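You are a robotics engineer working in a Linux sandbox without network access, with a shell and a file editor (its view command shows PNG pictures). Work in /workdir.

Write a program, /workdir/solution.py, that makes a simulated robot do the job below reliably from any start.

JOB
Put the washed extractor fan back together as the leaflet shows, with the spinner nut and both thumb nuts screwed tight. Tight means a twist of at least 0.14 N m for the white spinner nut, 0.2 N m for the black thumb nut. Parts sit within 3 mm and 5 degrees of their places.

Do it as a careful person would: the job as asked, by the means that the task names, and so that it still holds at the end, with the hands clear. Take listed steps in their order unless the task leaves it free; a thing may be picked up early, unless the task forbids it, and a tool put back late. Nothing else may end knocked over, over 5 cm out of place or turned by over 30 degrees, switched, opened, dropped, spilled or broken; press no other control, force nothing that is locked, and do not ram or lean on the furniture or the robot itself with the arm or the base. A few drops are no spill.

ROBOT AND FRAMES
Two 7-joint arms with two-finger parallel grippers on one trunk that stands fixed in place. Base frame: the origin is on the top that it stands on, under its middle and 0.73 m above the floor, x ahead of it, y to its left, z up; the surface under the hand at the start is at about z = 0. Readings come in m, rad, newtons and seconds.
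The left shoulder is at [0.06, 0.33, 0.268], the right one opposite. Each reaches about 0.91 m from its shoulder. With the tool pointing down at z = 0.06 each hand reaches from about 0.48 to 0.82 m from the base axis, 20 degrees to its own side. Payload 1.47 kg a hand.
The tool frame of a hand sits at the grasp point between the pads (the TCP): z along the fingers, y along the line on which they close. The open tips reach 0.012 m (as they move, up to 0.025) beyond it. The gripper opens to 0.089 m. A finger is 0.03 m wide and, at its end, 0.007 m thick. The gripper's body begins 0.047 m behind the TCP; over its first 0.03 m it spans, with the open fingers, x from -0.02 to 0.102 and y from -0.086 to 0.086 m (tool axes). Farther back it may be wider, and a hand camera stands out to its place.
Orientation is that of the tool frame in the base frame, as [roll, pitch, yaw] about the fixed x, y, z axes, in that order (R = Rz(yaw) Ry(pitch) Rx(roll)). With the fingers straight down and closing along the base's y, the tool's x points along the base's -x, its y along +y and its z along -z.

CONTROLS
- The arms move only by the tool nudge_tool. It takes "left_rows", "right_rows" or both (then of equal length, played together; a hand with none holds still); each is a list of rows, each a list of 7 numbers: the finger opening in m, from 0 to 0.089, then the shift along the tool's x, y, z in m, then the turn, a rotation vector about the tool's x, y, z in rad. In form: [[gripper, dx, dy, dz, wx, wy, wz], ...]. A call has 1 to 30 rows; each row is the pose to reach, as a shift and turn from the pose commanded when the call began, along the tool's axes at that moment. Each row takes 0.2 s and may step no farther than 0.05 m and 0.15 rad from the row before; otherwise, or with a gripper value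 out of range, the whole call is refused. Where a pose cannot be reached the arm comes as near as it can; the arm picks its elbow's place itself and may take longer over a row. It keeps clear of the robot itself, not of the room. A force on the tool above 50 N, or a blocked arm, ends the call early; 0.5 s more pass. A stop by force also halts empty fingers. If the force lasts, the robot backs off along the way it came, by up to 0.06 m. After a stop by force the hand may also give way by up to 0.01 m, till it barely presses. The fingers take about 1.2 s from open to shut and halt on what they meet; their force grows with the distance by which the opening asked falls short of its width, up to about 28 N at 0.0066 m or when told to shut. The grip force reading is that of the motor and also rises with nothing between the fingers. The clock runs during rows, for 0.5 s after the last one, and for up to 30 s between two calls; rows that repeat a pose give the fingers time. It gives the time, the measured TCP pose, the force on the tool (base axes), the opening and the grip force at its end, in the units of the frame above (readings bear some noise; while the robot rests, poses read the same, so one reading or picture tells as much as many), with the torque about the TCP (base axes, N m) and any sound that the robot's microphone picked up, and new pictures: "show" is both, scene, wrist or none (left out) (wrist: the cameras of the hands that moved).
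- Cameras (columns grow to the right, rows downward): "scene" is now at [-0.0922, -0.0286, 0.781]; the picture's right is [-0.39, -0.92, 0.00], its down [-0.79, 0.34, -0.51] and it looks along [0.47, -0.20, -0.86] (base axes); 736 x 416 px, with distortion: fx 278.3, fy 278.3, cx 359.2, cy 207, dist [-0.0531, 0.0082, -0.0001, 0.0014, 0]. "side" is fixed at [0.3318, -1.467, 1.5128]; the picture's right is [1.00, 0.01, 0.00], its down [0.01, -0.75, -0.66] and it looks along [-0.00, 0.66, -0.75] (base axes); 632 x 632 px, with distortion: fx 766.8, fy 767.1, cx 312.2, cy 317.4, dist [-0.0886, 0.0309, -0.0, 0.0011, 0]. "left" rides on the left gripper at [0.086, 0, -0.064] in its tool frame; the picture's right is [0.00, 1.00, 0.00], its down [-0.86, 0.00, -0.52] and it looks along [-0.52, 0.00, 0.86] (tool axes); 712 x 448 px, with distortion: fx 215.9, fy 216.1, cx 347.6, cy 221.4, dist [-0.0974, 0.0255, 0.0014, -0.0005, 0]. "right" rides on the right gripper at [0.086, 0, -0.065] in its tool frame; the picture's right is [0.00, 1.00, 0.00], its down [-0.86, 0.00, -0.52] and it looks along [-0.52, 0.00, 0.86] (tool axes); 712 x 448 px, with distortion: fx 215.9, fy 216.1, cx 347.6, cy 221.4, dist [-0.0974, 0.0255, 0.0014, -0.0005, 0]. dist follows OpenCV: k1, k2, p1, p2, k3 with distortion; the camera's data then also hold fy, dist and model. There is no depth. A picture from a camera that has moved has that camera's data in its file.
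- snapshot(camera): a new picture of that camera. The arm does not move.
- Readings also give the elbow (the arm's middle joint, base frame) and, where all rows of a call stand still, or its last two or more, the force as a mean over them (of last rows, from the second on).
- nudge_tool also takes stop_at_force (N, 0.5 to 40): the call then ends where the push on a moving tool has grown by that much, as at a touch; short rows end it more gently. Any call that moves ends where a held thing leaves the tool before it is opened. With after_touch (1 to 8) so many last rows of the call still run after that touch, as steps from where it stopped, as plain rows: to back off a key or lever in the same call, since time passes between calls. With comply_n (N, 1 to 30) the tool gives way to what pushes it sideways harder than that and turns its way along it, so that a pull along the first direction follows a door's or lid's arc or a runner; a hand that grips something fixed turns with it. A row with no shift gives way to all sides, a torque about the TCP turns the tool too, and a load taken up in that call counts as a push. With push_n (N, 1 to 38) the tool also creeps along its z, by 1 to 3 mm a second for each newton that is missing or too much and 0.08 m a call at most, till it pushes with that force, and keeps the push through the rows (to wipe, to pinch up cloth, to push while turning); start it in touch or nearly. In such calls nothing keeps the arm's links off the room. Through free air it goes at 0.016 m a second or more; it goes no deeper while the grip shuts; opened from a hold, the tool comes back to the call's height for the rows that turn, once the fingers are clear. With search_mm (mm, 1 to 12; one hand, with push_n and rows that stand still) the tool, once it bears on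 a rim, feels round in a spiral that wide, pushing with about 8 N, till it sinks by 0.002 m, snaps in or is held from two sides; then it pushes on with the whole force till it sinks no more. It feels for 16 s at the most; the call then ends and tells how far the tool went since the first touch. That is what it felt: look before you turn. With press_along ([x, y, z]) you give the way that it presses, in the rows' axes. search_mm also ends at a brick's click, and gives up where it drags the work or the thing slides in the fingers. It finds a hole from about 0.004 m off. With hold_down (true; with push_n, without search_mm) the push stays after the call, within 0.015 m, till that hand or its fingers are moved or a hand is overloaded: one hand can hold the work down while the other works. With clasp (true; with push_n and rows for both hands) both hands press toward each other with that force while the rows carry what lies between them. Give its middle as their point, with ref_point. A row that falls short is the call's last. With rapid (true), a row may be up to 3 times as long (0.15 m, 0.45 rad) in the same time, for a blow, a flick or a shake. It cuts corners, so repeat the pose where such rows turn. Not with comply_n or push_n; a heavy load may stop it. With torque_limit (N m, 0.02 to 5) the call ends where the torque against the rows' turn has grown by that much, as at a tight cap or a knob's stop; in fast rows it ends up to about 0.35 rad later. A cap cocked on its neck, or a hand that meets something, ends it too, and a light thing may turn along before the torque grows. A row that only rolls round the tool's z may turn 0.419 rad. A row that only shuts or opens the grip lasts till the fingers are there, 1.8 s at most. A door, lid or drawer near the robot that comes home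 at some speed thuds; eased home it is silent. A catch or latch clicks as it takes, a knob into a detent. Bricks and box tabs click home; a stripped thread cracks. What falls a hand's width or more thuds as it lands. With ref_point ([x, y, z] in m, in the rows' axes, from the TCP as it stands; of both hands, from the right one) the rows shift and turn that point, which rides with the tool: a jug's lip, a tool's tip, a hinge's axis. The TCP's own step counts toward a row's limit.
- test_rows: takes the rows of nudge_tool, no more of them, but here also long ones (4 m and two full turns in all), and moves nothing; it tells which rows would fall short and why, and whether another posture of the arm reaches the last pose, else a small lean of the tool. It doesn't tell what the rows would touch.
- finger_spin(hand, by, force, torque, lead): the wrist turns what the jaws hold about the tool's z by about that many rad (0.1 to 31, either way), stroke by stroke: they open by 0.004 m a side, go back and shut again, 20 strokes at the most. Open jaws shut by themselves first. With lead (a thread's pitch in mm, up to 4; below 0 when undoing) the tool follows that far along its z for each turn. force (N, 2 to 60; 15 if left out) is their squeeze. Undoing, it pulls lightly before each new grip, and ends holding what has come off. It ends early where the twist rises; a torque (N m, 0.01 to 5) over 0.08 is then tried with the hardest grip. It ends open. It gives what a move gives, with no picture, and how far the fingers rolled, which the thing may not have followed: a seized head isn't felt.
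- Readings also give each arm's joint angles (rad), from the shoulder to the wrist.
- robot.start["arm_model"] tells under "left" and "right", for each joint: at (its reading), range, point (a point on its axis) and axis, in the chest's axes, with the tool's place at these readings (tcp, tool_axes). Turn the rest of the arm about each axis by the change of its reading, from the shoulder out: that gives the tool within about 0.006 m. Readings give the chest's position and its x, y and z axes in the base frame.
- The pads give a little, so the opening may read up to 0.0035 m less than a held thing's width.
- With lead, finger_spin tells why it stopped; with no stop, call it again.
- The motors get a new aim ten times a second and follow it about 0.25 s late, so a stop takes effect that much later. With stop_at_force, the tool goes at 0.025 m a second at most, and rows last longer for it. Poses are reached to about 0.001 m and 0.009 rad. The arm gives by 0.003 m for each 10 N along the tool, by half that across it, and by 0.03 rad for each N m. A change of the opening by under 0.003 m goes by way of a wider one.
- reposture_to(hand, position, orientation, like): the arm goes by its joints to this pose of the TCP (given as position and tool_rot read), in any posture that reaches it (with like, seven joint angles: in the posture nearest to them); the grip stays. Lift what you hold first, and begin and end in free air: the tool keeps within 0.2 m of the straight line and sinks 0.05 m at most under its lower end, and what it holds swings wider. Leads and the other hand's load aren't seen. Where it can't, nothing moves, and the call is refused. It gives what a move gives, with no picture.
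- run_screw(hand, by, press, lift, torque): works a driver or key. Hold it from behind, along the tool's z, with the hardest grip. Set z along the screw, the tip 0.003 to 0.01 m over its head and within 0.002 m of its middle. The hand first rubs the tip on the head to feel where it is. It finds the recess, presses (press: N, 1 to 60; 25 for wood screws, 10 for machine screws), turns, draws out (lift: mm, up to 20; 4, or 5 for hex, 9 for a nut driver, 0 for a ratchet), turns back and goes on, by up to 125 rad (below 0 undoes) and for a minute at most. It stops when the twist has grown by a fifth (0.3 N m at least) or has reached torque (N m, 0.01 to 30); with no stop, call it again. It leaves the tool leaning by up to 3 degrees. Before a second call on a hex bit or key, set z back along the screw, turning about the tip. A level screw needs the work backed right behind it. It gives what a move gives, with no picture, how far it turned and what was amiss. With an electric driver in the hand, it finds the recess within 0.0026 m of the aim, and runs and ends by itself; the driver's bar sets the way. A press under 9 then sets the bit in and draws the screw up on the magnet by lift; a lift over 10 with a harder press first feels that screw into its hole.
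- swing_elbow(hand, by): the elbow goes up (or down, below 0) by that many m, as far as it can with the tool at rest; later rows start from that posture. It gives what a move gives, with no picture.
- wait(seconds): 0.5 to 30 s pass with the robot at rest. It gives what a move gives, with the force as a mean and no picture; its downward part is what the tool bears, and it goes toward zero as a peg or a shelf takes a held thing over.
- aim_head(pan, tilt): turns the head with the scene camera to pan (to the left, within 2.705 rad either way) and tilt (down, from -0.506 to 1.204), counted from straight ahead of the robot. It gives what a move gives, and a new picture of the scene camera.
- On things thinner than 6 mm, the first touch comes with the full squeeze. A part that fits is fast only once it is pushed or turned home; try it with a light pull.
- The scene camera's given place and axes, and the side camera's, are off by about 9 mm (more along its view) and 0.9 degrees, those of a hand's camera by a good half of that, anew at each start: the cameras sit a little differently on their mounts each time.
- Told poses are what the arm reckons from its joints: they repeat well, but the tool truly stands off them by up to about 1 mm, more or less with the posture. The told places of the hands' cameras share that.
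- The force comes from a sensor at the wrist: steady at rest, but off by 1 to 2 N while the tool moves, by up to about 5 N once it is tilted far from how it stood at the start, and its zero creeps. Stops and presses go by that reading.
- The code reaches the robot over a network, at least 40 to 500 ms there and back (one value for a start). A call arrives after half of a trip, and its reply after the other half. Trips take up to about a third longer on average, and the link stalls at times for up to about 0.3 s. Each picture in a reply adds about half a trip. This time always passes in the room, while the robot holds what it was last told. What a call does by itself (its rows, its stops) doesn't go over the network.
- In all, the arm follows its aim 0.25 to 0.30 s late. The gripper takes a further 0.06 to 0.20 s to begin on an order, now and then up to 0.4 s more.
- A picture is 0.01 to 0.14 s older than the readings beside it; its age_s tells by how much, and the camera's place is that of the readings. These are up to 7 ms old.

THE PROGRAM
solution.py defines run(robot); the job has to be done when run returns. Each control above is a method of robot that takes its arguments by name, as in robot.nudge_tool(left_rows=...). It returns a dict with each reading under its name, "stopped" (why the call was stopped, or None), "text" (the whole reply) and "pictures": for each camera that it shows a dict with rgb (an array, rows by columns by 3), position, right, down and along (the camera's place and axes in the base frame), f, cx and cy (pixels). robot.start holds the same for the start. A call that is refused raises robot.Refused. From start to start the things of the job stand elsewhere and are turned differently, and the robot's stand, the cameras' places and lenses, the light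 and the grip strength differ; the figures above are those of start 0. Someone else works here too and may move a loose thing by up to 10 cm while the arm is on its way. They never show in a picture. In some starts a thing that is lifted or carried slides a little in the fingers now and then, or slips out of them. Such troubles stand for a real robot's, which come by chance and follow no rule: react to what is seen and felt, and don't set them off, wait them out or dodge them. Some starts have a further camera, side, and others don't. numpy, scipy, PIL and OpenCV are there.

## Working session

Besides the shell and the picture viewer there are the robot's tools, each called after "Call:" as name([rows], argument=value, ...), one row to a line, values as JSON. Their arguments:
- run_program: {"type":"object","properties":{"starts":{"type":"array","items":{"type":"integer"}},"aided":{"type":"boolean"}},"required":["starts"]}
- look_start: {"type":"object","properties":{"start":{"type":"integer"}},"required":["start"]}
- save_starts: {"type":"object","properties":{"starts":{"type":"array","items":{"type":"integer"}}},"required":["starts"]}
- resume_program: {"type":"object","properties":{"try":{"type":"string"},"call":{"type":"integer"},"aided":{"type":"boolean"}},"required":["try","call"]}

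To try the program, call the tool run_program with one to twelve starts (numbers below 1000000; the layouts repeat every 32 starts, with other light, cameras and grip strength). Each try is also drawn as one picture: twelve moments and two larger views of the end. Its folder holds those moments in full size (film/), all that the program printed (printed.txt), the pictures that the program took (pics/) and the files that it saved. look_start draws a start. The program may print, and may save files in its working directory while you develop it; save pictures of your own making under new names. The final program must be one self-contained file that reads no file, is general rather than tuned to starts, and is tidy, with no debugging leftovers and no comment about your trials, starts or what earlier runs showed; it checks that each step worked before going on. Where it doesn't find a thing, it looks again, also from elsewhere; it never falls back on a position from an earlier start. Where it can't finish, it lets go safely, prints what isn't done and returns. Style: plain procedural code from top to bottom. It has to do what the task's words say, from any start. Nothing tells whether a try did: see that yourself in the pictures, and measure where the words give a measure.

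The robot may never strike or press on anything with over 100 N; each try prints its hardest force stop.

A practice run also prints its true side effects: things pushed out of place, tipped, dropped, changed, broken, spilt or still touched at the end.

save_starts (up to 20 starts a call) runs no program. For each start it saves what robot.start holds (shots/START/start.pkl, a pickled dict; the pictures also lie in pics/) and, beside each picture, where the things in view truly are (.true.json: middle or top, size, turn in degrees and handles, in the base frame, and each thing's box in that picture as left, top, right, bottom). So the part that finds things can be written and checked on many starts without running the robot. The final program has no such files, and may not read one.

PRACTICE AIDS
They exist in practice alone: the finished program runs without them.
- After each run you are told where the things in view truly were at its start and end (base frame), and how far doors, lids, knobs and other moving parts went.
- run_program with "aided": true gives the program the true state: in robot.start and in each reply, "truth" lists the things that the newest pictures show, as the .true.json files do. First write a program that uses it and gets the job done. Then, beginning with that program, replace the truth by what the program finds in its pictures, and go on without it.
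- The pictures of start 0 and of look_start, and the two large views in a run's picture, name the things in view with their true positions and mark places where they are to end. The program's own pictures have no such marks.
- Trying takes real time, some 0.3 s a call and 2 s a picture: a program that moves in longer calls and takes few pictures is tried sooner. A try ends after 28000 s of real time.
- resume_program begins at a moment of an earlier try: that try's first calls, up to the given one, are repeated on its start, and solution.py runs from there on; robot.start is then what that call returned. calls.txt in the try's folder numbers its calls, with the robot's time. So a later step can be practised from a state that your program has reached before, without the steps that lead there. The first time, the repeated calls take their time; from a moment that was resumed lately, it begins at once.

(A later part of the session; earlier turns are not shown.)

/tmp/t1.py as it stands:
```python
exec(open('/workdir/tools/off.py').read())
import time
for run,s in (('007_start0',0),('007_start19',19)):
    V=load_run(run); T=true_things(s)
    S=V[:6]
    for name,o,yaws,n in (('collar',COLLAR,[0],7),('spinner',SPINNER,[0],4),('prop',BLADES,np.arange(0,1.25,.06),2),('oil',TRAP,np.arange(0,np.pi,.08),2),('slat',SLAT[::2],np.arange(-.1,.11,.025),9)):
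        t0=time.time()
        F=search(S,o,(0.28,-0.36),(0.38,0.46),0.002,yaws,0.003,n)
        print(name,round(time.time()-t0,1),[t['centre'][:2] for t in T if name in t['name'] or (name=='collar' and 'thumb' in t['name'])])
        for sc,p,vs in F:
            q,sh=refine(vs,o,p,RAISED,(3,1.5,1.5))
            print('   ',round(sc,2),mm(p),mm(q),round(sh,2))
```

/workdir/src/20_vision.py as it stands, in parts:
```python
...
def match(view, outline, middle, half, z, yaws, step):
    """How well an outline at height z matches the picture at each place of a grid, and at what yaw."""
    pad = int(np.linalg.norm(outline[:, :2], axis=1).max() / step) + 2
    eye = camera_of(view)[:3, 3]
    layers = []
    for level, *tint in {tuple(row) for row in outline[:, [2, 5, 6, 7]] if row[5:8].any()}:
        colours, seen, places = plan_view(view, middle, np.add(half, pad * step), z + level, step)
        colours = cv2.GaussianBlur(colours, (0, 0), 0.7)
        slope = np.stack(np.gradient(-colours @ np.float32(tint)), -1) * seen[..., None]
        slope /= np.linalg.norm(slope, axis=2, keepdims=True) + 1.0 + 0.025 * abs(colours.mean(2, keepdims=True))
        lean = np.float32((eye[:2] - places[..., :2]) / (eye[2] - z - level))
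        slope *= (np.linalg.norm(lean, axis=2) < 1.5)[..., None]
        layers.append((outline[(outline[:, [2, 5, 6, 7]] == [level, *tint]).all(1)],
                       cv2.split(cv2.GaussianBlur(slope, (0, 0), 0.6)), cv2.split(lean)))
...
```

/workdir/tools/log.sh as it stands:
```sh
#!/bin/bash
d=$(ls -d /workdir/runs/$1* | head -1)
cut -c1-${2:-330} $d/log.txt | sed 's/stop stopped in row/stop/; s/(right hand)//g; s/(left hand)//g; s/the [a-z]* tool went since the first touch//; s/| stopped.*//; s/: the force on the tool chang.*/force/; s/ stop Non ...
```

```bash
cd /workdir && sed -i 's/for level, \*tint in {tuple(row) for row in outline\[:, \[2, 5, 6, 7\]\] if row\[5:8\].any()}:/for level, *tint in np.unique(outline[outline[:, 5:8].any(1)][:, [2, 5, 6, 7]], axis=0):/' src/20_vision.py && python3 /tmp/t1.py
```

```text
collar 0.5 [[0.156, -0.462], [0.399, -0.516]]
    0.72 [ 514. -618.    2.    0.] [ 514.5 -619.     3.    -0.1] 0.56
    0.67 [ 157. -465.    2.    0.] [ 156.  -464.    -1.7    0.2] 0.75
    0.66 [ 403. -516.    2.    0.] [ 397.8 -519.8    7.9    0. ] 0.39
    0.51 [ 217. -321.    2.    0.] [ 216.4 -321.7    3.    -3.6] 0.19
    0.48 [ 238. -123.    2.    0.] [ 239.7 -123.7    1.6  -13.8] 0.22
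    0.45 [  -8. -348.    2.    0.] [ -10.2 -351.7    7.4   23.1] 0.06
    0.43 [ 235. -105.    2.    0.] [ 234.3 -106.9    1.1    0.1] 0.28
spinner 0.2 [[0.526, -0.532]]
    0.83 [ 523. -534.    2.    0.] [ 526.6 -535.    -2.1    2.1] 0.97
    0.68 [ 322. -411.    2.    0.] [ 322.4 -411.7    3.3   -1.4] 0.41
    0.64 [ 214. -387.    2.    0.] [ 212.1 -384.4    1.4    0. ] 0.38
    0.57 [ 217. -456.    2.    0.] [ 217.9 -456.2    3.7   -1.4] 0.28
prop 1.1 [[0.266, -0.415]]
    0.67 [ 265. -417.    2.    0.] [ 263.3 -416.9   -1.    -0.3] 0.35
    0.39 [ 256. -429.    2.    0.] [ 261.3 -420.1   -7.1   -2.7] 0.27
oil 2.5 [[0.376, -0.384]]
    0.27 [ 376.  -387.     2.    82.5] [ 376.4 -385.5    2.5   82. ] 0.64
    0.16 [ 379.  -372.     2.    82.5] [ 378.1 -372.9    2.3   82.2] 0.36
slat 0.8 [[0.202, -0.59], [0.224, -0.59], [0.246, -0.59], [0.268, -0.59], [0.29, -0.59], [0.312, -0.59], [0.334, -0.59]]
    0.71 [ 313. -591.    2.   -0.] [ 312.  -592.2    2.5   -0.1] 1.0
    0.68 [ 334. -594.    2.   -0.] [ 334.  -592.6    2.9   -0.1] 0.93
    0.67 [ 202. -594.    2.   -0.] [ 202.2 -592.5    1.     0.1] 1.0
    0.67 [ 289. -591.    2.   -0.] [ 290.  -592.7    2.7   -0. ] 0.96
    0.67 [ 268. -591.    2.   -0.] [ 267.9 -592.6    2.7   -0. ] 1.0
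    0.65 [ 223. -594.    2.   -0.] [ 224.5 -592.6    1.1    0.1] 1.0
    0.63 [ 247. -594.    2.   -0.] [ 246.6 -592.1    0.9    0. ] 1.0
    0.57 [ 313. -606.    2.   -0.] [ 311.9 -603.8    3.1   -0. ] 0.86
    0.56 [ 289. -606.    2.   -0.] [ 289.9 -604.4    2.8    0. ] 0.86
collar 0.5 [[0.398, -0.049], [0.084, -0.222]]
    0.74 [  85. -225.    2.    0.] [  82.6 -223.     1.1    0. ] 0.78
    0.7 [ 487. -225.    2.    0.] [ 485.9 -223.    -0.1   -0. ] 0.43
    0.62 [400. -48.   2.   0.] [399.2 -47.9   1.4   2.7] 0.72
    0.49 [ -11. -348.    2.    0.] [ -11.3 -352.9    6.3    0.8] 0.22
    0.41 [346.  75.   2.   0.] [345.8  68.6   7.    0. ] 0.28
    0.4 [ 181. -378.    2.    0.] [ 184.6 -373.5    5.6   13.8] 0.19
    0.4 [ 322. -225.    2.    0.] [ 324.5 -226.2   -2.1   -3.5] 0.17
spinner 0.2 [[0.52, -0.334]]
    0.83 [ 520. -336.    2.    0.] [ 522.4 -334.5   -4.6    0. ] 0.94
    0.65 [214. -84.   2.   0.] [212.5 -84.1   1.1  -0.1] 0.38
    0.63 [274. -57.   2.   0.] [274.8 -54.9  -0.5  20.8] 0.5
    0.59 [ 220. -153.    2.    0.] [ 218.3 -154.1    0.8   -2.3] 0.31
prop 0.8 [[0.266, -0.115]]
    0.65 [ 265. -117.    2.    0.] [ 263.7 -115.    -1.2    0. ] 0.44
    0.3 [ 268.  -132.     2.    68.8] [ 272.  -129.7    7.    71.1] 0.04
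oil 1.7 [[0.391, -0.284]]
    0.35 [ 391.  -285.     2.   128.3] [ 392.  -284.7    2.1  130.6] 0.71
    0.18 [ 382.  -273.     2.   128.3] [ 382.1 -272.7   -0.1  130.8] 0.34
slat 0.7 [[0.202, -0.29], [0.224, -0.29], [0.246, -0.29], [0.268, -0.29], [0.29, -0.29], [0.312, -0.29], [0.334, -0.29]]
    0.72 [ 313. -291.    2.   -0.] [ 312.3 -291.     0.4    0.1] 0.93
    0.71 [ 247. -291.    2.   -0.] [ 246.8 -291.     2.3   -0. ] 0.87
    0.71 [ 202. -291.    2.   -0.] [ 201.3 -291.2    0.4    0.1] 0.93
    0.71 [ 223. -291.    2.   -0.] [ 223.7 -291.1    0.9   -0. ] 0.93
    0.71 [ 334. -291.    2.   -0.] [ 334.4 -290.4    0.3    0.1] 0.93
    0.68 [ 289. -291.    2.   -0.] [ 290.1 -290.8    0.3   -0. ] 0.93
    0.67 [ 268. -291.    2.   -0.] [ 267.9 -291.     0.4    0. ] 0.92
    0.63 [ 334. -306.    2.   -0.] [ 334.4 -303.    -0.3    0.1] 0.83
    0.62 [ 313. -306.    2.   -0.] [ 312.3 -302.9    0.3    0.1] 0.83
```

```bash
cd /workdir && for r in 010 011 012 022; do echo "== $r"; grep -A14 '^## ' runs/${r}_start3/calls_full.txt | grep -v '^\(time_s\|left_\|right_\|chest\|head pan\| time_s\|--\| $\|$\)' | grep -v snapshot | cut -c1-260 | tail -32; done
```

```text
== 010
## 32 nudge_tool {'right_rows': '1 rows, last [ 0.  0.  0.  0.  0. -0. -0.]'} 
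## 34 nudge_tool {'right_rows': '13 rows, last [ 0.      0.0665 -0.2158 -0.0848 -0.0004  0.0005 -0.    ]'} 
## 36 nudge_tool {'right_rows': '13 rows, last [ 0.    0.    0.    0.06 -0.   -0.   -0.  ]', 'stop_at_force': 4} 
## 38 nudge_tool {'right_rows': '3 rows, last [ 0. -0.  0.  0.  0. -0.  0.]', 'push_n': 8, 'search_mm': 3} 
## 40 nudge_tool {'right_rows': '1 rows, last [ 0.05  0.    0.   -0.    0.    0.   -0.  ]'} 
## 41 nudge_tool {'right_rows': '4 rows, last [ 0.05    0.0003 -0.0001 -0.07    0.      0.     -0.    ]'} 
## 43 nudge_tool {'right_rows': '18 rows, last [ 0.046   0.0741  0.2255  0.0827 -0.0046 -0.0021  1.57  ]'} 
## 45 nudge_tool {'right_rows': '4 rows, last [0.046  0.     0.0002 0.0349 0.0004 0.001  0.001 ]', 'stop_at_force': 5} 
## 46 nudge_tool {'right_rows': '1 rows, last [ 0.  0.  0.  0.  0. -0. -0.]'} 
## 48 nudge_tool {'right_rows': '3 rows, last [ 0.   -0.    0.   -0.04  0.    0.   -0.  ]'} 
## 49 nudge_tool {'right_rows': '19 rows, last [ 0.     -0.2256  0.0735 -0.0446 -0.0008  0.0019 -1.5717]'} 
## 51 nudge_tool {'right_rows': '11 rows, last [ 0.    0.   -0.    0.03 -0.    0.    0.  ]', 'stop_at_force': 3} 
== 011
## 53 nudge_tool {'right_rows': '3 rows, last [0. 0. 0. 0. 0. 0. 0.]', 'push_n': 6, 'search_mm': 2.5} 
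## 55 nudge_tool {'right_rows': '6 rows, last [ 0.   0.   0.   0.  -0.  -0.  -1.8]', 'push_n': 4, 'torque_limit': 0.1} 
## 57 nudge_tool {'right_rows': '6 rows, last [ 0.   0.  -0.   0.  -0.   0.   1.8]', 'push_n': 4, 'torque_limit': 0.1} 
## 59 nudge_tool {'right_rows': '6 rows, last [ 0.   0.   0.   0.  -0.   0.   1.8]', 'push_n': 4, 'torque_limit': 0.1} 
== 012
## 55 finger_spin {'hand': 'right', 'by': 12.0, 'force': 15, 'torque': 0.2, 'lead': 1.25} 
## 57 finger_spin {'hand': 'right', 'by': 31.0, 'force': 15, 'torque': 0.2, 'lead': 1.25} 
## 59 finger_spin {'hand': 'right', 'by': 31.0, 'force': 15, 'torque': 0.2, 'lead': 1.25} 
== 022
## 182 nudge_tool {'right_rows': '15 rows, last [ 0.04   -0.0626 -0.3829  0.2134  0.0011  0.0002 -1.3498]'} 
## 184 nudge_tool {'right_rows': '4 rows, last [ 0.04   -0.0001 -0.0001  0.0353  0.0004  0.0005 -0.0005]', 'stop_at_force': 5} 
## 185 nudge_tool {'right_rows': '1 rows, last [0. 0. 0. 0. 0. 0. 0.]'} 
## 187 nudge_tool {'right_rows': '3 rows, last [ 0.   -0.    0.   -0.04 -0.   -0.    0.  ]'} 
## 188 nudge_tool {'right_rows': '13 rows, last [ 0.     -0.1697 -0.239  -0.0821  0.0016 -0.      0.0055]'} 
## 190 nudge_tool {'right_rows': '6 rows, last [ 0.    0.    0.    0.02 -0.   -0.   -0.  ]', 'stop_at_force': 2} 
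## 192 nudge_tool {'right_rows': '3 rows, last [ 0.  0. -0.  0. -0. -0. -0.]', 'push_n': 4, 'search_mm': 2} 
## 194 nudge_tool {'right_rows': '6 rows, last [ 0.   0.   0.   0.   0.  -0.   2.1]', 'push_n': 3} 
## 196 nudge_tool {'right_rows': '4 rows, last [ 0.     0.     0.    -0.003 -0.     0.     0.   ]', 'stop_at_force': 2} 
## 198 finger_spin {'hand': 'right', 'by': 31.0, 'force': 15, 'torque': 0.28, 'lead': 1.25} 
## 200 finger_spin {'hand': 'right', 'by': 31.0, 'force': 15, 'torque': 0.28, 'lead': 1.25} 
## 202 finger_spin {'hand': 'right', 'by': 31.0, 'force': 15, 'torque': 0.28, 'lead': 1.25} 
```

```bash
cd /workdir && for r in 010 011 012 022; do echo "== $r"; tools/log.sh $r 420; done; grep -A24 '^## 202' runs/022_start3/calls_full.txt | cut -c1-300; grep -A24 '^## 192' runs/022_start3/calls_full.txt | cut -c1-300 | tail -8; grep -l test_rows runs/*/calls.txt
```

```text
== 010
[57 c32 v-1] shut [ 263.1 -415.2   43.     0. ] F[0.1 0.1 0.3] M[0.   0.01 0.  ] gap 39.9 grip 27.1
[60 c35 v1] over [ 329.5 -199.2  128.1    0. ] F[ 0.   0.  -0.3] M[0. 0. 0.] gap 39.9 grip 26.9 [{'name': 'blue propeller', 'centre': [0.332, -0.2, 0.102], 'size': [0.148, 0.143, 0.026], 'yaw': -90.0, 'tilt': 0, 'foot_top_z': [0.088, 0.115]}]
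[60 c35 v1] checkpoint over_shaft
[62 c36 v1] lower [ 330.1 -199.4  115.8    0. ] F[-0.6 -0.2 -0.2] M[-0.02  0.05  0.  ] gap 39.9 grip 27.1 stop 5 force
[66 c38 v2] search [ 328.5 -199.6   79.1    0. ] F[-0.2 -0.2  0.6] M[-0.01  0.01  0.  ] gap 39.9 grip 26.5 stop 3 : it sank and bears again, or i [': [-0.0012, -0.0002, -0.0358]', 'stopped in row 3 : it sank and bears again, or is held from two sides; the commanded pose is now the measured one']
[69 c42 v4] [{'name': 'blue propeller', 'centre': [0.332, -0.2, 0.053], 'size': [0.148, 0.143, 0.026], 'yaw': -90.0, 'tilt': 0, 'foot_top_z': [0.04, 0.066]}] [{'name': 'extractor fan frame', 'centre': [0.308, -0.2, 0.057], 'size': [0.216, 0.259, 0.114], 'yaw': -90.0, 'tilt': 0, 'foot_top_z': [0.0, 0.114]}]
[69 c42 v4] checkpoint prop
[76 c45 v5] down None [ 402.5 -424.7   30.8  -90.2] F[0. 0. 0.] M[0.   0.   0.01] gap 45.8 grip 0.0
[78 c46 v5] shut [ 402.7 -424.8   31.   -90.2] F[0.  0.  0.2] M[0.01 0.   0.01] gap 31.8 grip 28.5
[80 c48 v6] up [ 402.6 -424.6   71.7  -90.2] F[ 0.1 -0.1 -0.3] M[0.02 0.02 0.01] gap 31.8 grip 27.9
[84 c50 v7] over [ 329.5 -199.2  115.3    0. ] F[ 0.  -0.2 -0.1] M[0.03 0.02 0.01] gap 31.5 grip 27.7 [{'name': 'white spinner nut', 'centre': [0.33, -0.2, 0.099], 'size': [0.032, 0.032, 0.02], 'yaw': 10.0, 'tilt': 0, 'foot_top_z': [0.089, 0.109]}]
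[84 c50 v7] checkpoint spin_over
[86 c51 v7] lower [ 329.5 -199.6  102.2   -0.1] F[-1.  -0.8 -0.2] M[0.01 0.05 0.01] gap 31.5 grip 28.2 stop 7 force
[86 c52 v8] [{'name': 'white spinner nut', 'centre': [0.33, -0.2, 0.086], 'size': [0.032, 0.032, 0.02], 'yaw': 10.0, 'tilt': 0, 'foot_top_z': [0.076, 0.096]}]
[86 c52 v8] checkpoint spin_touch
== 011
[93 c53 v-1] search [ 328.7 -199.9  100.6   -0.6] F[0.5 0.3 0.3] M[0.03 0.03 0.01] gap 31.8 grip 28.1 stop 3 : it sank and bears again, or i : [-0.0004, -0.0001, -0.0001] 
[93 c54 v0] [([0.329, -0.2, 0.084], [0.074, 0.094], 0.0, 0)] [([0.308, -0.2, 0.057], [0.0, 0.114], -90.0, 0)]
[93 c54 v0] checkpoint spin_search
[94 c55 v0] ccw [ 329.4 -199.8   99.9    6.5] F[ 1.   0.  -0.6] M[-0.04 -0.03 -0.03] gap 31.5 grip 27.8 stop 2 : the torque grew by the amount stopped in row 2 : the torque grew by the amount asked; the commanded pose is now the measured one
[94 c56 v1] [([0.329, -0.2, 0.084], [0.074, 0.094], -13.0, 0)] [([0.332, -0.2, 0.053], [0.04, 0.066], -90.0, 0)]
[97 c57 v1] cw [ 329.  -200.2   99.4  -97. ] F[-1.  -0.2  3.5] M[0.05 0.22 0.03] gap 31.5 grip 28.0 
[97 c58 v2] [([0.329, -0.2, 0.084], [0.073, 0.094], -117.0, 0)] [([0.332, -0.2, 0.053], [0.04, 0.066], -90.0, 0)]
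[99 c59 v2] cw [ 328.1 -199.7   99.2  159.8] F[-4.8  1.3  7.1] M[0.09 0.13 0.03] gap 31.5 grip 27.5 
[99 c60 v3] [([0.329, -0.2, 0.083], [0.073, 0.093], 140.0, 0)] [([0.331, -0.2, 0.053], [0.04, 0.066], -90.0, 0)]
== 012
[136 c55 v-1] spin [ 328.8 -199.7   97.9 -148.9] F[ 0.1 -0.2 -0.1] M[ 0.02  0.02 -0.02] gap 47.9 grip 0.1 fingers rolled: 12.008 | strokes: 5
[136 c56 v0] [([0.329, -0.2, 0.082], [0.072, 0.092], 32.0, 0)] [([0.332, -0.2, 0.053], [0.04, 0.066], -90.0, 0)] [([0.308, -0.2, 0.057], [0.0, 0.114], -90.0, 0)]
[136 c56 v0] checkpoint spin0
[200 c57 v0] spin [ 328.3 -199.5   94.1 -179.3] F[ 0.1 -0.3 -0.2] M[ 0.06  0.01 -0.01] gap 47.9 grip 0.1 fingers rolled: 16.232 | strokes: 6
[200 c58 v1] [([0.329, -0.2, 0.078], [0.068, 0.089], -178.0, 0)] [([0.332, -0.2, 0.053], [0.04, 0.066], -90.0, 0)] [([0.308, -0.2, 0.057], [0.0, 0.114], -90.0, 0)]
[200 c58 v1] checkpoint spin1
[249 c59 v1] spin [ 328.9 -200.3   92.2 -118.5] F[ 0.  -0.1  0. ] M[0.01 0.   0.01] gap 47.9 grip 0.0 stop the twist at the wrist rose to the torque asked for fingers rolled: 8.535 | strokes: 5 
[249 c60 v2] [([0.329, -0.2, 0.077], [0.066, 0.087], 2.0, 0)] [([0.332, -0.2, 0.053], [0.04, 0.066], -90.0, 0)] [([0.308, -0.2, 0.057], [0.0, 0.114], -90.0, 0)]
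[249 c60 v2] checkpoint spin2
== 022
[486 c184 v0] down None [ 498.5 -536.3   32.6   -0.1] F[ 0.2  0.  -0.3] M[0.02 0.03 0.  ] gap 39.9 grip 0.0
[488 c185 v0] shut [ 498.3 -536.4   32.3   -0.1] F[ 0.   0.  -0.3] M[ 0.01 -0.01  0.  ] gap 26.2 grip 27.6
[489 c187 v1] up [ 498.7 -536.5   72.2   -0.1] F[ 0.2 -0.2 -0.1] M[ 0.05  0.04 -0.01] gap 26.2 grip 27.8
[492 c189 v2] over [ 328.1 -297.2  154.4   -0.1] F[ 0.   0.1 -0.4] M[0.02 0.01 0.  ] gap 26.2 grip 28.6 [([0.328, -0.297, 0.129], [0.122, 0.137], 79.0, 1)]
[492 c189 v2] checkpoint nut_over
[494 c190 v2] lower [ 328.8 -297.6  146.4   -0.1] F[ 0.7 -0.8 -0.2] M[0.01 0.01 0.  ] gap 26.2 grip 27.8 stop 4 force
[494 c191 v3] [([0.328, -0.297, 0.121], [0.114, 0.129], 79.0, 0)]
[500 c192 v3] search [ 329.3 -297.9  141.     0.1] F[ 0.7 -0.7  0.4] M[0.02 0.02 0.03] gap 25.9 grip 27.9 stop 3 : it sank and bears again, or i : [-0.0002, -0.0002, -0.0047] 
[500 c193 v4] [([0.329, -0.298, 0.116], [0.108, 0.123], 77.0, 0)]
[500 c193 v4] checkpoint nut_on
[502 c194 v4] cw [ 329.5 -297.9  140.6 -120.6] F[-0.6 -1.   2.8] M[0.04 0.06 0.01] gap 25.9 grip 27.7 
[502 c195 v5] [([0.329, -0.298, 0.116], [0.108, 0.123], -45.0, 0)]
[504 c196 v5] pull [ 329.5 -297.9  140.6 -120.3] F[0.1 0.  0. ] M[-0.01  0.   -0.01] gap 25.9 grip 27.7 stop 4 force
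[504 c197 v6] [([0.329, -0.298, 0.116], [0.108, 0.123], -45.0, 0)]
[504 c197 v6] checkpoint nut_pulled
[567 c198 v6] spin [ 329.3 -298.1  136.9  169.7] F[ 0.2 -0.2  0. ] M[0.05 0.04 0.  ] gap 39.2 grip 0.1 fingers rolled: 16.93 | strokes: 6
[567 c199 v7] [([0.329, -0.298, 0.113], [0.105, 0.12], 57.0, 0)] [([0.307, -0.2, 0.057], [0.0, 0.114], -90.0, 0)]
[567 c199 v7] checkpoint nut_spin0
[630 c200 v7] spin [ 329.5 -298.5  134.   169.2] F[ 0.3 -0.4 -0.4] M[0.06 0.06 0.  ] gap 38.5 grip 0.1 fingers rolled: 15.708 | strokes: 6
[630 c201 v8] [([0.329, -0.298, 0.11], [0.103, 0.118], -123.0, 0)] [([0.307, -0.2, 0.057], [0.0, 0.114], -90.0, 0)]
[630 c201 v8] checkpoint nut_spin1
[664 c202 v8] spin [ 329.  -298.5  133.5  -17.3] F[ 0.3 -0.2 -0.3] M[ 0.04  0.05 -0.02] gap 38.5 grip 0.1 stop the twist at the wrist rose to the torque asked for fingers rolled: 3.176 | strokes: 4 
[664 c203 v9] [([0.329, -0.298, 0.11], [0.102, 0.117], 50.0, 0)] [([0.307, -0.2, 0.057], [0.0, 0.114], -90.0, 0)]
[664 c203 v9] checkpoint nut_spin2
## 202 finger_spin {'hand': 'right', 'by': 31.0, 'force': 15, 'torque': 0.28, 'lead': 1.25} 
 time_s: 663.9
left_position: [0.138, 0.6802, 0.2801]
left_tool_rot: [-3.138, 0.002, 1.353]
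left_ft_force: [0.5, 0.0, -0.6]
left_mean force: [0.52, 0.05, -0.6]
left_moment: [0.0, 0.07, 0.01]
left_finger_gap: 0.0203
left_grip_force: 0.0
left_joint angles: [-0.093, -0.81, -0.922, 2.241, -0.62, 1.489, 0.583]
left_elbow: [-0.1331, 0.3541, 0.4931]
right_position: [0.329, -0.2985, 0.1335]
right_tool_rot: [-3.131, 0.002, -0.302]
right_ft_force: [0.3, -0.2, -0.3]
right_mean force: [0.34, -0.22, -0.24]
right_moment: [0.04, 0.05, -0.02]
right_finger_gap: 0.0385
right_grip_force: 0.1
right_joint angles: [0.044, -0.585, 0.07, 2.854, 0.066, 0.869, 0.361]
right_elbow: [-0.058, -0.3309, 0.5409]
chest position: [-0.0001, -0.0, 0.268]
chest axes: [[1.0, 0.0, 0.0], [0.0, 1.0, 0.0], [0.0, 0.0, 1.0]]
head pan, tilt: [-0.344, 1.042]
fingers rolled: 3.176
strokes: 4
right_grip_force: 27.9
right_joint angles: [0.902, -0.796, -0.78, 2.796, -0.621, 1.075, 0.627]
right_elbow: [-0.0252, -0.4972, 0.5]
right joints allow a turn about the tool's z of: [3.665, -4.189]
the right tool went since the first touch: [-0.0002, -0.0002, -0.0047]
chest position: [-0.0001, -0.0, 0.268]
chest axes: [[1.0, 0.0, 0.0], [0.0, 1.0, 0.0], [0.0, 0.0, 1.0]]
head pan, tilt: [-0.344, 1.042]
runs/005_start0/calls.txt
```

```bash
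cd /workdir && ls runs/005_start0; head -c 2500 runs/005_start0/printed.txt; cat tools/lib0.py | head -40
```

```text
calls.txt
film
film.png
pics
printed.txt
solution.py
goto right [ 0.36 -0.5   0.2 ] err mm [-1.  -0.7  0. ] rot [-0.0016 -0.      0.0016] F [0.3, 0.1, 0.1] gap 0.0889 None t 3.4
{'stopped': None, 'text': "right hand would fall short: row 1, 2 (row 1: the arm would meet the robot's body; short by 0.05 m and 0.0 rad; no clear posture reaches the last pose from here)", 'right hand would fall short': "row 1, 2 (row 1: the arm would meet the robot's body; short by 0.05 m and 0.0 rad; no clear posture reaches the last pose from here)", 'truth': [{'name': 'extractor fan frame', 'centre': [0.301, -0.201, 0.057], 'size': [0.216, 0.259, 0.114], 'yaw': -90.0, 'tilt': 0, 'foot_top_z': [0.0, 0.114]}, {'name': 'black shaft collar', 'centre': [0.156, -0.462, 0.006], 'size': [0.024, 0.024, 0.012], 'yaw': -16.0, 'tilt': 0, 'foot_top_z': [0.0, 0.012]}, {'name': 'blue propeller', 'centre': [0.266, -0.415, 0.017], 'size': [0.148, 0.143, 0.026], 'yaw': -90.0, 'tilt': 0, 'foot_top_z': [0.004, 0.03]}, {'name': 'orange oil trap', 'centre': [0.376, -0.384, 0.019], 'size': [0.08, 0.028, 0.03], 'yaw': 82.0, 'tilt': 0, 'foot_top_z': [0.004, 0.034]}, {'name': 'white front panel', 'centre': [0.308, 0.054, 0.015], 'size': [0.228, 0.22, 0.022], 'yaw': -90.0, 'tilt': 0, 'foot_top_z': [0.004, 0.027]}, {'name': 'cream louvre slat', 'centre': [0.202, -0.59, 0.014], 'size': [0.176, 0.004, 0.019], 'yaw': -90.0, 'tilt': 0, 'foot_top_z': [0.004, 0.023]}, {'name': 'cream louvre slat', 'centre': [0.224, -0.59, 0.014], 'size': [0.176, 0.004, 0.019], 'yaw': -90.0, 'tilt': 0, 'foot_top_z': [0.004, 0.023]}, {'name': 'cream louvre slat', 'centre': [0.246, -0.59, 0.014], 'size': [0.176, 0.004, 0.019],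 'yaw': -90.0, 'tilt': 0, 'foot_top_z': [0.004, 0.023]}, {'name': 'cream louvre slat', 'centre': [0.268, -0.59, 0.014], 'size': [0.176, 0.004, 0.019], 'yaw': -90.0, 'tilt': 0, 'foot_top_z': [0.004, 0.023]}, {'name': 'cream louvre slat', 'centre': [0.29, -0.59, 0.014], 'size': [0.176, 0.004, 0.019], 'yaw': -90.0, 'tilt': 0, 'foot_top_z': [0.004, 0.023]}, {'name': 'cream louvre slat', 'centre': [0.312, -0.59, 0.014], 'size': [0.176, 0.004, 0.019], 'yaw': -90.0, 'tilt': 0, 'foot_top_z': [0.004, 0.023]}, {'name': 'cream louvre slat', 'centre': [0.334, -0.59, 0.014], 'size': [0.176, 0.004, 0.019], 'yaw': -90.0, 'tilt': 0, 'foot_top_z': [0.004, 0.023]}, {'name': 'silver clamp bar', 'centre': [0.308, 0.259, 0.02], 'size': [0.034, 0.18, 0.016], 'yaw': -90.0, 'tilt': 0, 'foot_top_z': [0.012, 0.028]}, {'name': 'silver clamp bar', 'centre': [0.308, 0.203, 0.02], 'size':import numpy as np, cv2, pickle
from scipy.spatial.transform import Rotation as Rot
S={}
def pose(h):
    r=S['r']
    return np.array(r[h+'_position'],float), Rot.from_euler('xyz',r[h+'_tool_rot']).as_matrix()
def down(yaw=0.,pitch=0.,roll=0.):
    return Rot.from_euler('z',yaw).as_matrix()@Rot.from_euler('y',-pitch).as_matrix()@Rot.from_euler('x',roll).as_matrix()@np.diag([-1.,1,-1])
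def goto(h,p,R=None,g=None,step=0.04,rstep=0.13,show='none',**kw):
    robot=S['robot']
    for k in range(6):
        p0,R0=pose(h)
        if R is None: R=R0
        if g is None: g=S['g'][h]
        S['g'][h]=g
        d=R0.T@(np.array(p)-p0); w=Rot.from_matrix(R0.T@R).as_rotvec()
        n=max(1,int(np.ceil(max(np.linalg.norm(d)/step,np.linalg.norm(w)/rstep))))
        m=min(n,30)
        rows=[[g,*(d*(i+1)/n),*(w*(i+1)/n)] for i in range(m)]
        S['r']=robot.nudge_tool(**{h+'_rows':[[float(x) for x in r] for r in rows]},show=show if m==n else 'none',**kw)
        if m==n or S['r']['stopped']: break
    p1,R1=pose(h)
    print('goto',h,np.round(p,4),'err mm',np.round((p1-p)*1000,1),'rot',np.round(Rot.from_matrix(R1@R.T).as_rotvec(),4),'F',S['r'][h+'_ft_force'],'gap',S['r'][h+'_finger_gap'],S['r']['stopped'],'t',S['r']['time_s'])
    return S['r']
def init(robot):
    S['robot']=robot; S['r']=robot.start; S['g']={h:min(0.089,robot.start[h+'_finger_gap']) for h in('left','right')}
def snap(c):
    r=S['robot'].snapshot(camera=c)
    return r['pictures'][c]
```

```bash
cd /workdir && tail -n +3 runs/005_start0/printed.txt | cut -c1-250 | head -70; tail -30 runs/005_start0/solution.py
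```

```text
[0.134, -0.396] 3.14 right hand would fall short: row 2, 3 (row 2: joint 2, 4 at its end (1 is at the shoulder); short by 0.06 m and 0.0 rad; no clear posture reaches the last pose from here; it does with the tool turned by [-0.035, 0.524, 0.0] rad a
[0.134, -0.396] 1.57 right hand would fall short: row 2, 3 (row 2: the arm would meet the robot's body; short by 0.064 m and 0.0 rad; no clear posture reaches the last pose from here)
[0.134, -0.396] -1.57 right hand would fall short: row 1, 2, 3 (row 1: joint 2, 7 at its end (1 is at the shoulder); short by 0.036 m and 0.628 rad; no clear posture reaches the last pose from here)
[0.006, -0.495] 3.14 right hand would fall short: row 3 (row 3: the arm would meet the robot's body; short by 0.019 m and 0.0 rad; another posture of the arm reaches the last pose)
[0.006, -0.495] 1.57 right hand would fall short: row 3 (row 3: the arm would meet the robot's body; short by 0.019 m and 0.0 rad; another posture of the arm reaches the last pose)
[0.006, -0.495] -1.57 right hand would fall short: row 3 (row 3: the arm would meet the robot's body; short by 0.019 m and 0.0 rad; another posture of the arm reaches the last pose)
[0.109, -0.192] 3.14 right hand would fall short: row 1, 2, 3 (row 1: the arm would meet the robot's body; short by 0.317 m and 1.222 rad; another posture of the arm reaches the last pose)
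[0.109, -0.192] 1.57 right hand would fall short: row 2, 3 (row 2: joint 4 at its end (1 is at the shoulder); short by 0.019 m and 0.0 rad; no clear posture reaches the last pose from here; it does with the tool turned by [-0.244, -0.105, 0.0] rad ab
[0.109, -0.192] -1.57 right hand would fall short: row 1, 2, 3 (row 1: the arm would meet the robot's body; short by 0.216 m and 0.157 rad; no clear posture reaches the last pose from here; it does with the tool turned by [-0.244, 0.087, 0.0] rad abo
[0.084, -0.222] 3.14 right hand would fall short: row 1, 2, 3 (row 1: the arm would meet the robot's body; short by 0.33 m and 1.152 rad; no clear posture reaches the last pose from here; it does with the tool turned by [-0.227, -0.14, 0.0] rad about
[0.084, -0.222] 1.57 right hand would fall short: row 2, 3 (row 2: joint 2, 4 at its end (1 is at the shoulder); short by 0.05 m and 0.0 rad; no clear posture reaches the last pose from here)
[0.084, -0.222] -1.57 right hand would fall short: row 1, 2, 3 (row 1: the arm would meet the robot's body; short by 0.25 m and 0.105 rad; no clear posture reaches the last pose from here)
[0.132, -0.458] 3.14 right hand would fall short: row 2, 3 (row 2: joint 4 at its end (1 is at the shoulder); short by 0.019 m and 0.0 rad; another posture of the arm reaches the last pose)
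[0.132, -0.458] 1.57 right hand would fall short: row 2, 3 (row 2: joint 4 at its end (1 is at the shoulder); short by 0.019 m and 0.0 rad; no clear posture reaches the last pose from here; it does with the tool turned by [0.227, 0.122, 0.0] rad abou
[0.132, -0.458] -1.57 right hand would fall short: row 1, 2, 3 (row 1: joint 2, 7 at its end (1 is at the shoulder); short by 0.056 m and 0.716 rad; no clear posture reaches the last pose from here; it does with the tool turned by [0.227, 0.122, 0.0]
[0.065, -0.527] 3.14 every row is in reach
[0.065, -0.527] 1.57 every row is in reach
[0.065, -0.527] -1.57 right hand would fall short: row 1, 2, 3 (row 1: joint 2, 7 at its end (1 is at the shoulder); short by 0.087 m and 0.855 rad; another posture of the arm reaches the last pose)
[0.156, -0.462] 3.14 right hand would fall short: row 2, 3 (row 2: joint 4 at its end (1 is at the shoulder); short by 0.005 m and 0.0 rad; another posture of the arm reaches the last pose)
[0.156, -0.462] 1.57 right hand would fall short: row 2, 3 (row 2: joint 4 at its end (1 is at the shoulder); short by 0.005 m and 0.0 rad; another posture of the arm reaches the last pose)
[0.156, -0.462] -1.57 right hand would fall short: row 1, 2, 3 (row 1: joint 2, 7 at its end (1 is at the shoulder); short by 0.048 m and 0.698 rad; another posture of the arm reaches the last pose)
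goto right [ 0.36 -0.5   0.2 ] err mm [ 1.   0.7 -0.1] rot [-0.0016 -0.      0.0036] F [0.2, -0.1, 0.0] gap 0.0889 None t 6.0
goto right [ 0.36 -0.5   0.2 ] err mm [0.1 0.4 0.2] rot [0.0004 0.0004 0.0016] F [0.1, -0.2, 0.0] gap 0.0889 None t 8.1
goto right [ 0.36 -0.5   0.2 ] err mm [-0.2 -0.8  0.1] rot [ 0.002   0.0016 -0.0084] F [0.4, -0.1, 0.1] gap 0.0889 None t 10.1
goto right [ 0.36 -0.5   0.2 ] err mm [-0.3  0.6  0.1] rot [ 0.0013 -0.0039  0.0036] F [0.1, 0.2, -0.3] gap 0.0889 None t 12.2
goto right [ 0.36 -0.5   0.2 ] err mm [-0.3 -0.2  0. ] rot [ 0.0016 -0.0001 -0.0004] F [0.0, 0.2, -0.1] gap 0.0889 None t 14.0
goto right [ 0.42 -0.4   0.2 ] err mm [ 0.9  0.5 -0.7] rot [-0.0015  0.0021 -0.0014] F [0.2, -0.7, 0.2] gap 0.0889 None t 15.3
goto right [ 0.3  -0.55  0.12] err mm [ 0.7  0.1 -0.1] rot [-0.0035  0.0021 -0.0004] F [0.0, 0.2, 0.0] gap 0.0889 None t 17.9
goto right [ 0.3 -0.5  0.3] err mm [-1.4 -1.3  0.6] rot [ 0.0002 -0.0056 -0.0014] F [0.0, 0.1, -0.1] gap 0.0889 None t 21.8
goto right [ 0.45 -0.45  0.2 ] err mm [-1.5  0.5  0. ] rot [0.0028 0.0062 0.0032] F [0.1, -0.2, 0.0] gap 0.0889 None t 24.2
goto right [ 0.4  -0.55  0.15] err mm [-0.2  0.3 -0.9] rot [ 0.0021 -0.0029  0.0036] F [0.1, -0.3, -0.5] gap 0.0889 None t 25.6
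goto right [ 0.4  -0.5   0.15] err mm [ 2.   0.5 -0.1] rot [-0.0006  0.     -0.0018] F [0.1, 0.4, 0.1] gap 0.0889 None t 29.7
goto right [ 0.4  -0.5   0.15] err mm [-0.2 -1.1  0.8] rot [-0.0054 -0.003  -0.0039] F [-0.3, -0.1, -0.4] gap 0.0889 None t 31.3
goto right [ 0.45 -0.5   0.12] err mm [ 0.2  1.3 -0.6] rot [0.007  0.0036 0.0026] F [0.0, 0.2, -0.1] gap 0.0889 None t 34.6
goto right [ 0.4001 -0.4938  0.0451] err mm [ 0.3 -0.3  0.1] rot [-0.004  -0.0049 -0.0031] F [0.0, -0.1, 0.1] gap 0.0889 None t 36.0
goto right [ 0.5259 -0.5166  0.0401] err mm [-0.7  0.1 -1.2] rot [0.0022 0.0038 0.0043] F [0.1, -0.3, -0.2] gap 0.0889 None t 37.5
goto right [ 0.3001 -0.4429  0.0757] err mm [-0.4  1.3  0.2] rot [-0.005  -0.0046 -0.0046] F [-0.3, -0.4, -0.5] gap 0.0889 None t 39.4
goto right [ 0.3301 -0.6338  0.0651] err mm [ 1.3 -0.9 -0.8] rot [ 0.008   0.0057 -0.0012] F [0.2, 0.0, -0.6] gap 0.0889 None t 41.0
goto right [ 0.3201 -0.293   0.1465] err mm [-2.2  0.8 -1.7] rot [-0.007  -0.0012  0.0046] F [-0.3, -0.3, -0.4] gap 0.0889 None t 43.5
goto right [ 0.3201 -0.2659  0.1445] err mm [0.2 0.4 0.2] rot [ 0.003  -0.0006 -0.0026] F [-0.3, 0.6, 0.0] gap 0.0889 None t 44.7
goto right [ 0.32 -0.25  0.2 ] err mm [ 0.  -0.7  0.1] rot [-0.     -0.0036 -0.0024] F [0.0, 0.1, -0.6] gap 0.0889 None t 46.2
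goto right [ 0.32 -0.2   0.14] err mm [-0.8  0.4 -0.4] rot [-0.004   0.0086  0.0046] F [-0.3, 0.1, -0.2] gap 0.0889 None t 47.2
goto right [ 0.36 -0.2   0.14] err mm [ 1.1 -0.5  0.3] rot [ 0.0036 -0.     -0.0016] F [0.1, 0.0, 0.0] gap 0.0889 None t 50.4
goto right [ 0.28 -0.2   0.14] err mm [-0.2 -0.2  0.2] rot [-0.0016 -0.005  -0.0016] F [0.1, 0.2, -0.3] gap 0.0889 None t 51.7
goto right [ 0.22 -0.15  0.14] err mm [-0.8  0.3 -0.2] rot [0.0004 0.0004 0.0046] F [-0.2, 0.2, -0.2] gap 0.0889 None t 53.7
goto right [ 0.36 -0.55  0.25] err mm [ 0.1 -1.2 -0.4] rot [ 0.0036  0.005  -0.0066] F [-0.3, 0.0, -0.3] gap 0.0889 None t 56.6
goto left [0.33 0.1  0.2 ] err mm [ 0.4  0.3 -0.8] rot [-0.0016 -0.      0.0004] F [0.1, -0.5, 0.0] gap 0.0889 None t 58.4
goto left [0.33 0.1  0.2 ] err mm [-0.4 -0.3  0.4] rot [ 0.0011 -0.0011 -0.0026] F [0.2, -0.4, 0.7] gap 0.0889 None t 60.4
goto left [0.33 0.1  0.2 ] err mm [0.1 0.9 0.9] rot [-0.002  -0.0015  0.0014] F [0.0, -0.4, 0.4] gap 0.0889 None t 63.2
goto left [0.33 0.1  0.2 ] err mm [-0.6 -0.3  1.3] rot [-0.0016  0.0075  0.6244] F [-0.3, -0.9, 0.2] gap 0.0889 None t 64.3
goto left [0.33 0.1  0.2 ] err mm [-1.8 -0.8  1.2] rot [0.0029 0.0025 1.3254] F [0.0, -0.7, 0.4] gap 0.0889 None t 65.9
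goto left [0.33 0.1  0.2 ] err mm [ 0.9 -0.2  0. ] rot [ 0.007   0.0016 -0.0026] F [0.0, -0.5, 0.3] gap 0.0889 None t 67.0
goto left [0.3309 0.0998 0.28  ] err mm [-1.2  0.2  0.5] rot [-0.005  -0.0032 -0.    ] F [-0.4, -0.2, 0.2] gap 0.0889 None t 67.9
goto left [ 0.3101 -0.0262  0.1351] err mm [-0.2  0.7 -1.5] rot [0.008  0.0014 0.0006] F [0.2, -0.4, 0.6] gap 0.0889 None t 69.5
goto left [ 0.3101 -0.0262  0.0551] err mm [ 0.4 -0.3  0.1] rot [-0.004  -0.0014 -0.0018] F [0.5, 0.2, 0.1] gap 0.0889 None t 70.5
goto left [ 0.3105 -0.0265  0.1352] err mm [0.  0.4 1.1] rot [-0.002  -0.0017 -0.001 ] F [0.5, -0.2, 0.6] gap 0.0889 None t 71.5
goto left [0.3101 0.2338 0.1551] err mm [   0.9 -209.7  -17.4] rot [-0.003   0.0049  0.0057] F [0.2, -0.7, 0.8] gap 0.0889 None t 72.5
goto left [0.3101 0.2338 0.0751] err mm [   1.2 -206.9   61.9] rot [-0.001   0.0049  0.0137] F [0.2, -0.2, 0.1] gap 0.0889 None t 73.3
goto left [0.3113 0.0269 0.217 ] err mm [ 0.4 -0.2 -0.1] rot [ 0.002  -0.0017  0.001 ] F [0.0, 0.0, 0.6] gap 0.0889 None t 74.5
goto left [ 0.3101 -0.087   0.2265] err mm [-0.2 -0.5 -0.5] rot [ 0.005   0.0081 -0.0004] F [-0.1, 0.2, 0.8] gap 0.0889 None t 75.7
goto left [ 0.3101 -0.087   0.1465] err mm [-0.9 -0.4  0.2] rot [-0.01   -0.0035 -0.0016] F [-0.2, -0.1, 0.5] gap 0.0889 None t 76.7
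goto left [ 0.3092 -0.0874  0.2267] err mm [ 0.6  0.  -0.4] rot [ 0.001  -0.0008  0.0007] F [0.1, 0.0, 0.7] gap 0.0889 None t 77.9
goto left [ 0.1901 -0.1071  0.1757] err mm [-0.2  0.2  0.7] rot [ 0.005  -0.0003 -0.0004] F [0.1, 0.3, 0.4] gap 0.0889 None t 79.3
goto left [ 0.1901 -0.1071  0.0957] err mm [ 2.1 -1.5  5.4] rot [-0.011  -0.0111 -0.0019] F [1.5, -1.5, 10.6] gap 0.0897 None t 80.5
    rows=[[0.05,*map(float,R0.T@(np.array(p)-p0)),*map(float,Rot.from_matrix(R0.T@R).as_rotvec())] for p,R in wps]
    r=S['robot'].test_rows(**{h+'_rows':rows})
    return r
def run(robot):
    init(robot)
    goto('right',[0.36,-0.5,0.2],down())
    print(test('right',[([0.134,-0.396,0.2],down()),([0.134,-0.396,0.01],down())]))
    for xy in ([0.134,-0.396],[0.006,-0.495],[0.109,-0.192],[0.084,-0.222],[0.132,-0.458],[0.065,-0.527],[0.156,-0.462]):
        a=np.arctan2(xy[1]+0.33,xy[0]-0.06)
        for dy in (np.pi,np.pi/2,-np.pi/2):
            R=down(a+dy)
            r=test('right',[([0.06+0.28*np.cos(a),-0.33+0.28*np.sin(a),0.1],R),([*xy,0.06],R),([*xy,0.01],R)])
            print(xy,round(dy,2),r['text'])
    for yaw in (0,0.8,1.6,2.4,3.1):
        goto('right',[0.36,-0.5,0.2],down(yaw)); snap('right')
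    for p,y,pt in (([0.42,-0.4,0.2],3.1,0.0),([0.3,-0.55,0.12],3.1,0),([0.3,-0.5,0.3],1.6,0),([0.45,-0.45,0.2],1.6,0.4),([0.40,-0.55,0.15],1.6,0.6),([0.40,-0.5,0.15],0,0.3),([0.40,-0.5,0.15],0,-0.3)):
        goto('right',p,down(y,pt)); snap('right')
    # low views
    goto('right',[0.45,-0.5,0.12],down(1.57))
    for c,y,pt in (([0.40,-0.60,0.06],1.57,0.5),([0.55,-0.62,0.055],1.8,0.5),([0.30,-0.55,0.08],1.57,0.6),([0.33,-0.74,0.08],1.57,0.5),([0.32,-0.40,0.14],1.57,0.7),([0.32,-0.37,0.17],1.57,0.4)):
        cam_at('right',c,down(y,pt)); snap('right')
    goto('right',[0.32,-0.25,0.2],down(1.57))
    for p,y in (([0.32,-0.2,0.14],1.57),([0.36,-0.2,0.14],0),([0.28,-0.2,0.14],0),([0.22,-0.15,0.14],0.8)):
        goto('right',p,down(y)); snap('right')
    goto('right',[0.36,-0.55,0.25],down())
    for yaw in (0,-0.8,-1.6,-2.4,-3.1):
        goto('left',[0.33,0.1,0.2],down(yaw)); snap('left')
    goto('left',[0.33,0.1,0.2],down(-1.57))
    for c,y,pt in (([0.31,0.08,0.07],-1.57,0.5),([0.31,0.34,0.09],-1.57,0.5),([0.31,0.02,0.14],-1.57,0.7),([0.19,0.0,0.10],-1.57,0.6)):
        goto('left',pose('left')[0]+[0,0,0.08]); cam_at('left',np.array(c)+[0,0,0.08],down(y,pt));cam_at('left',c,down(y,pt)); snap('left')
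```

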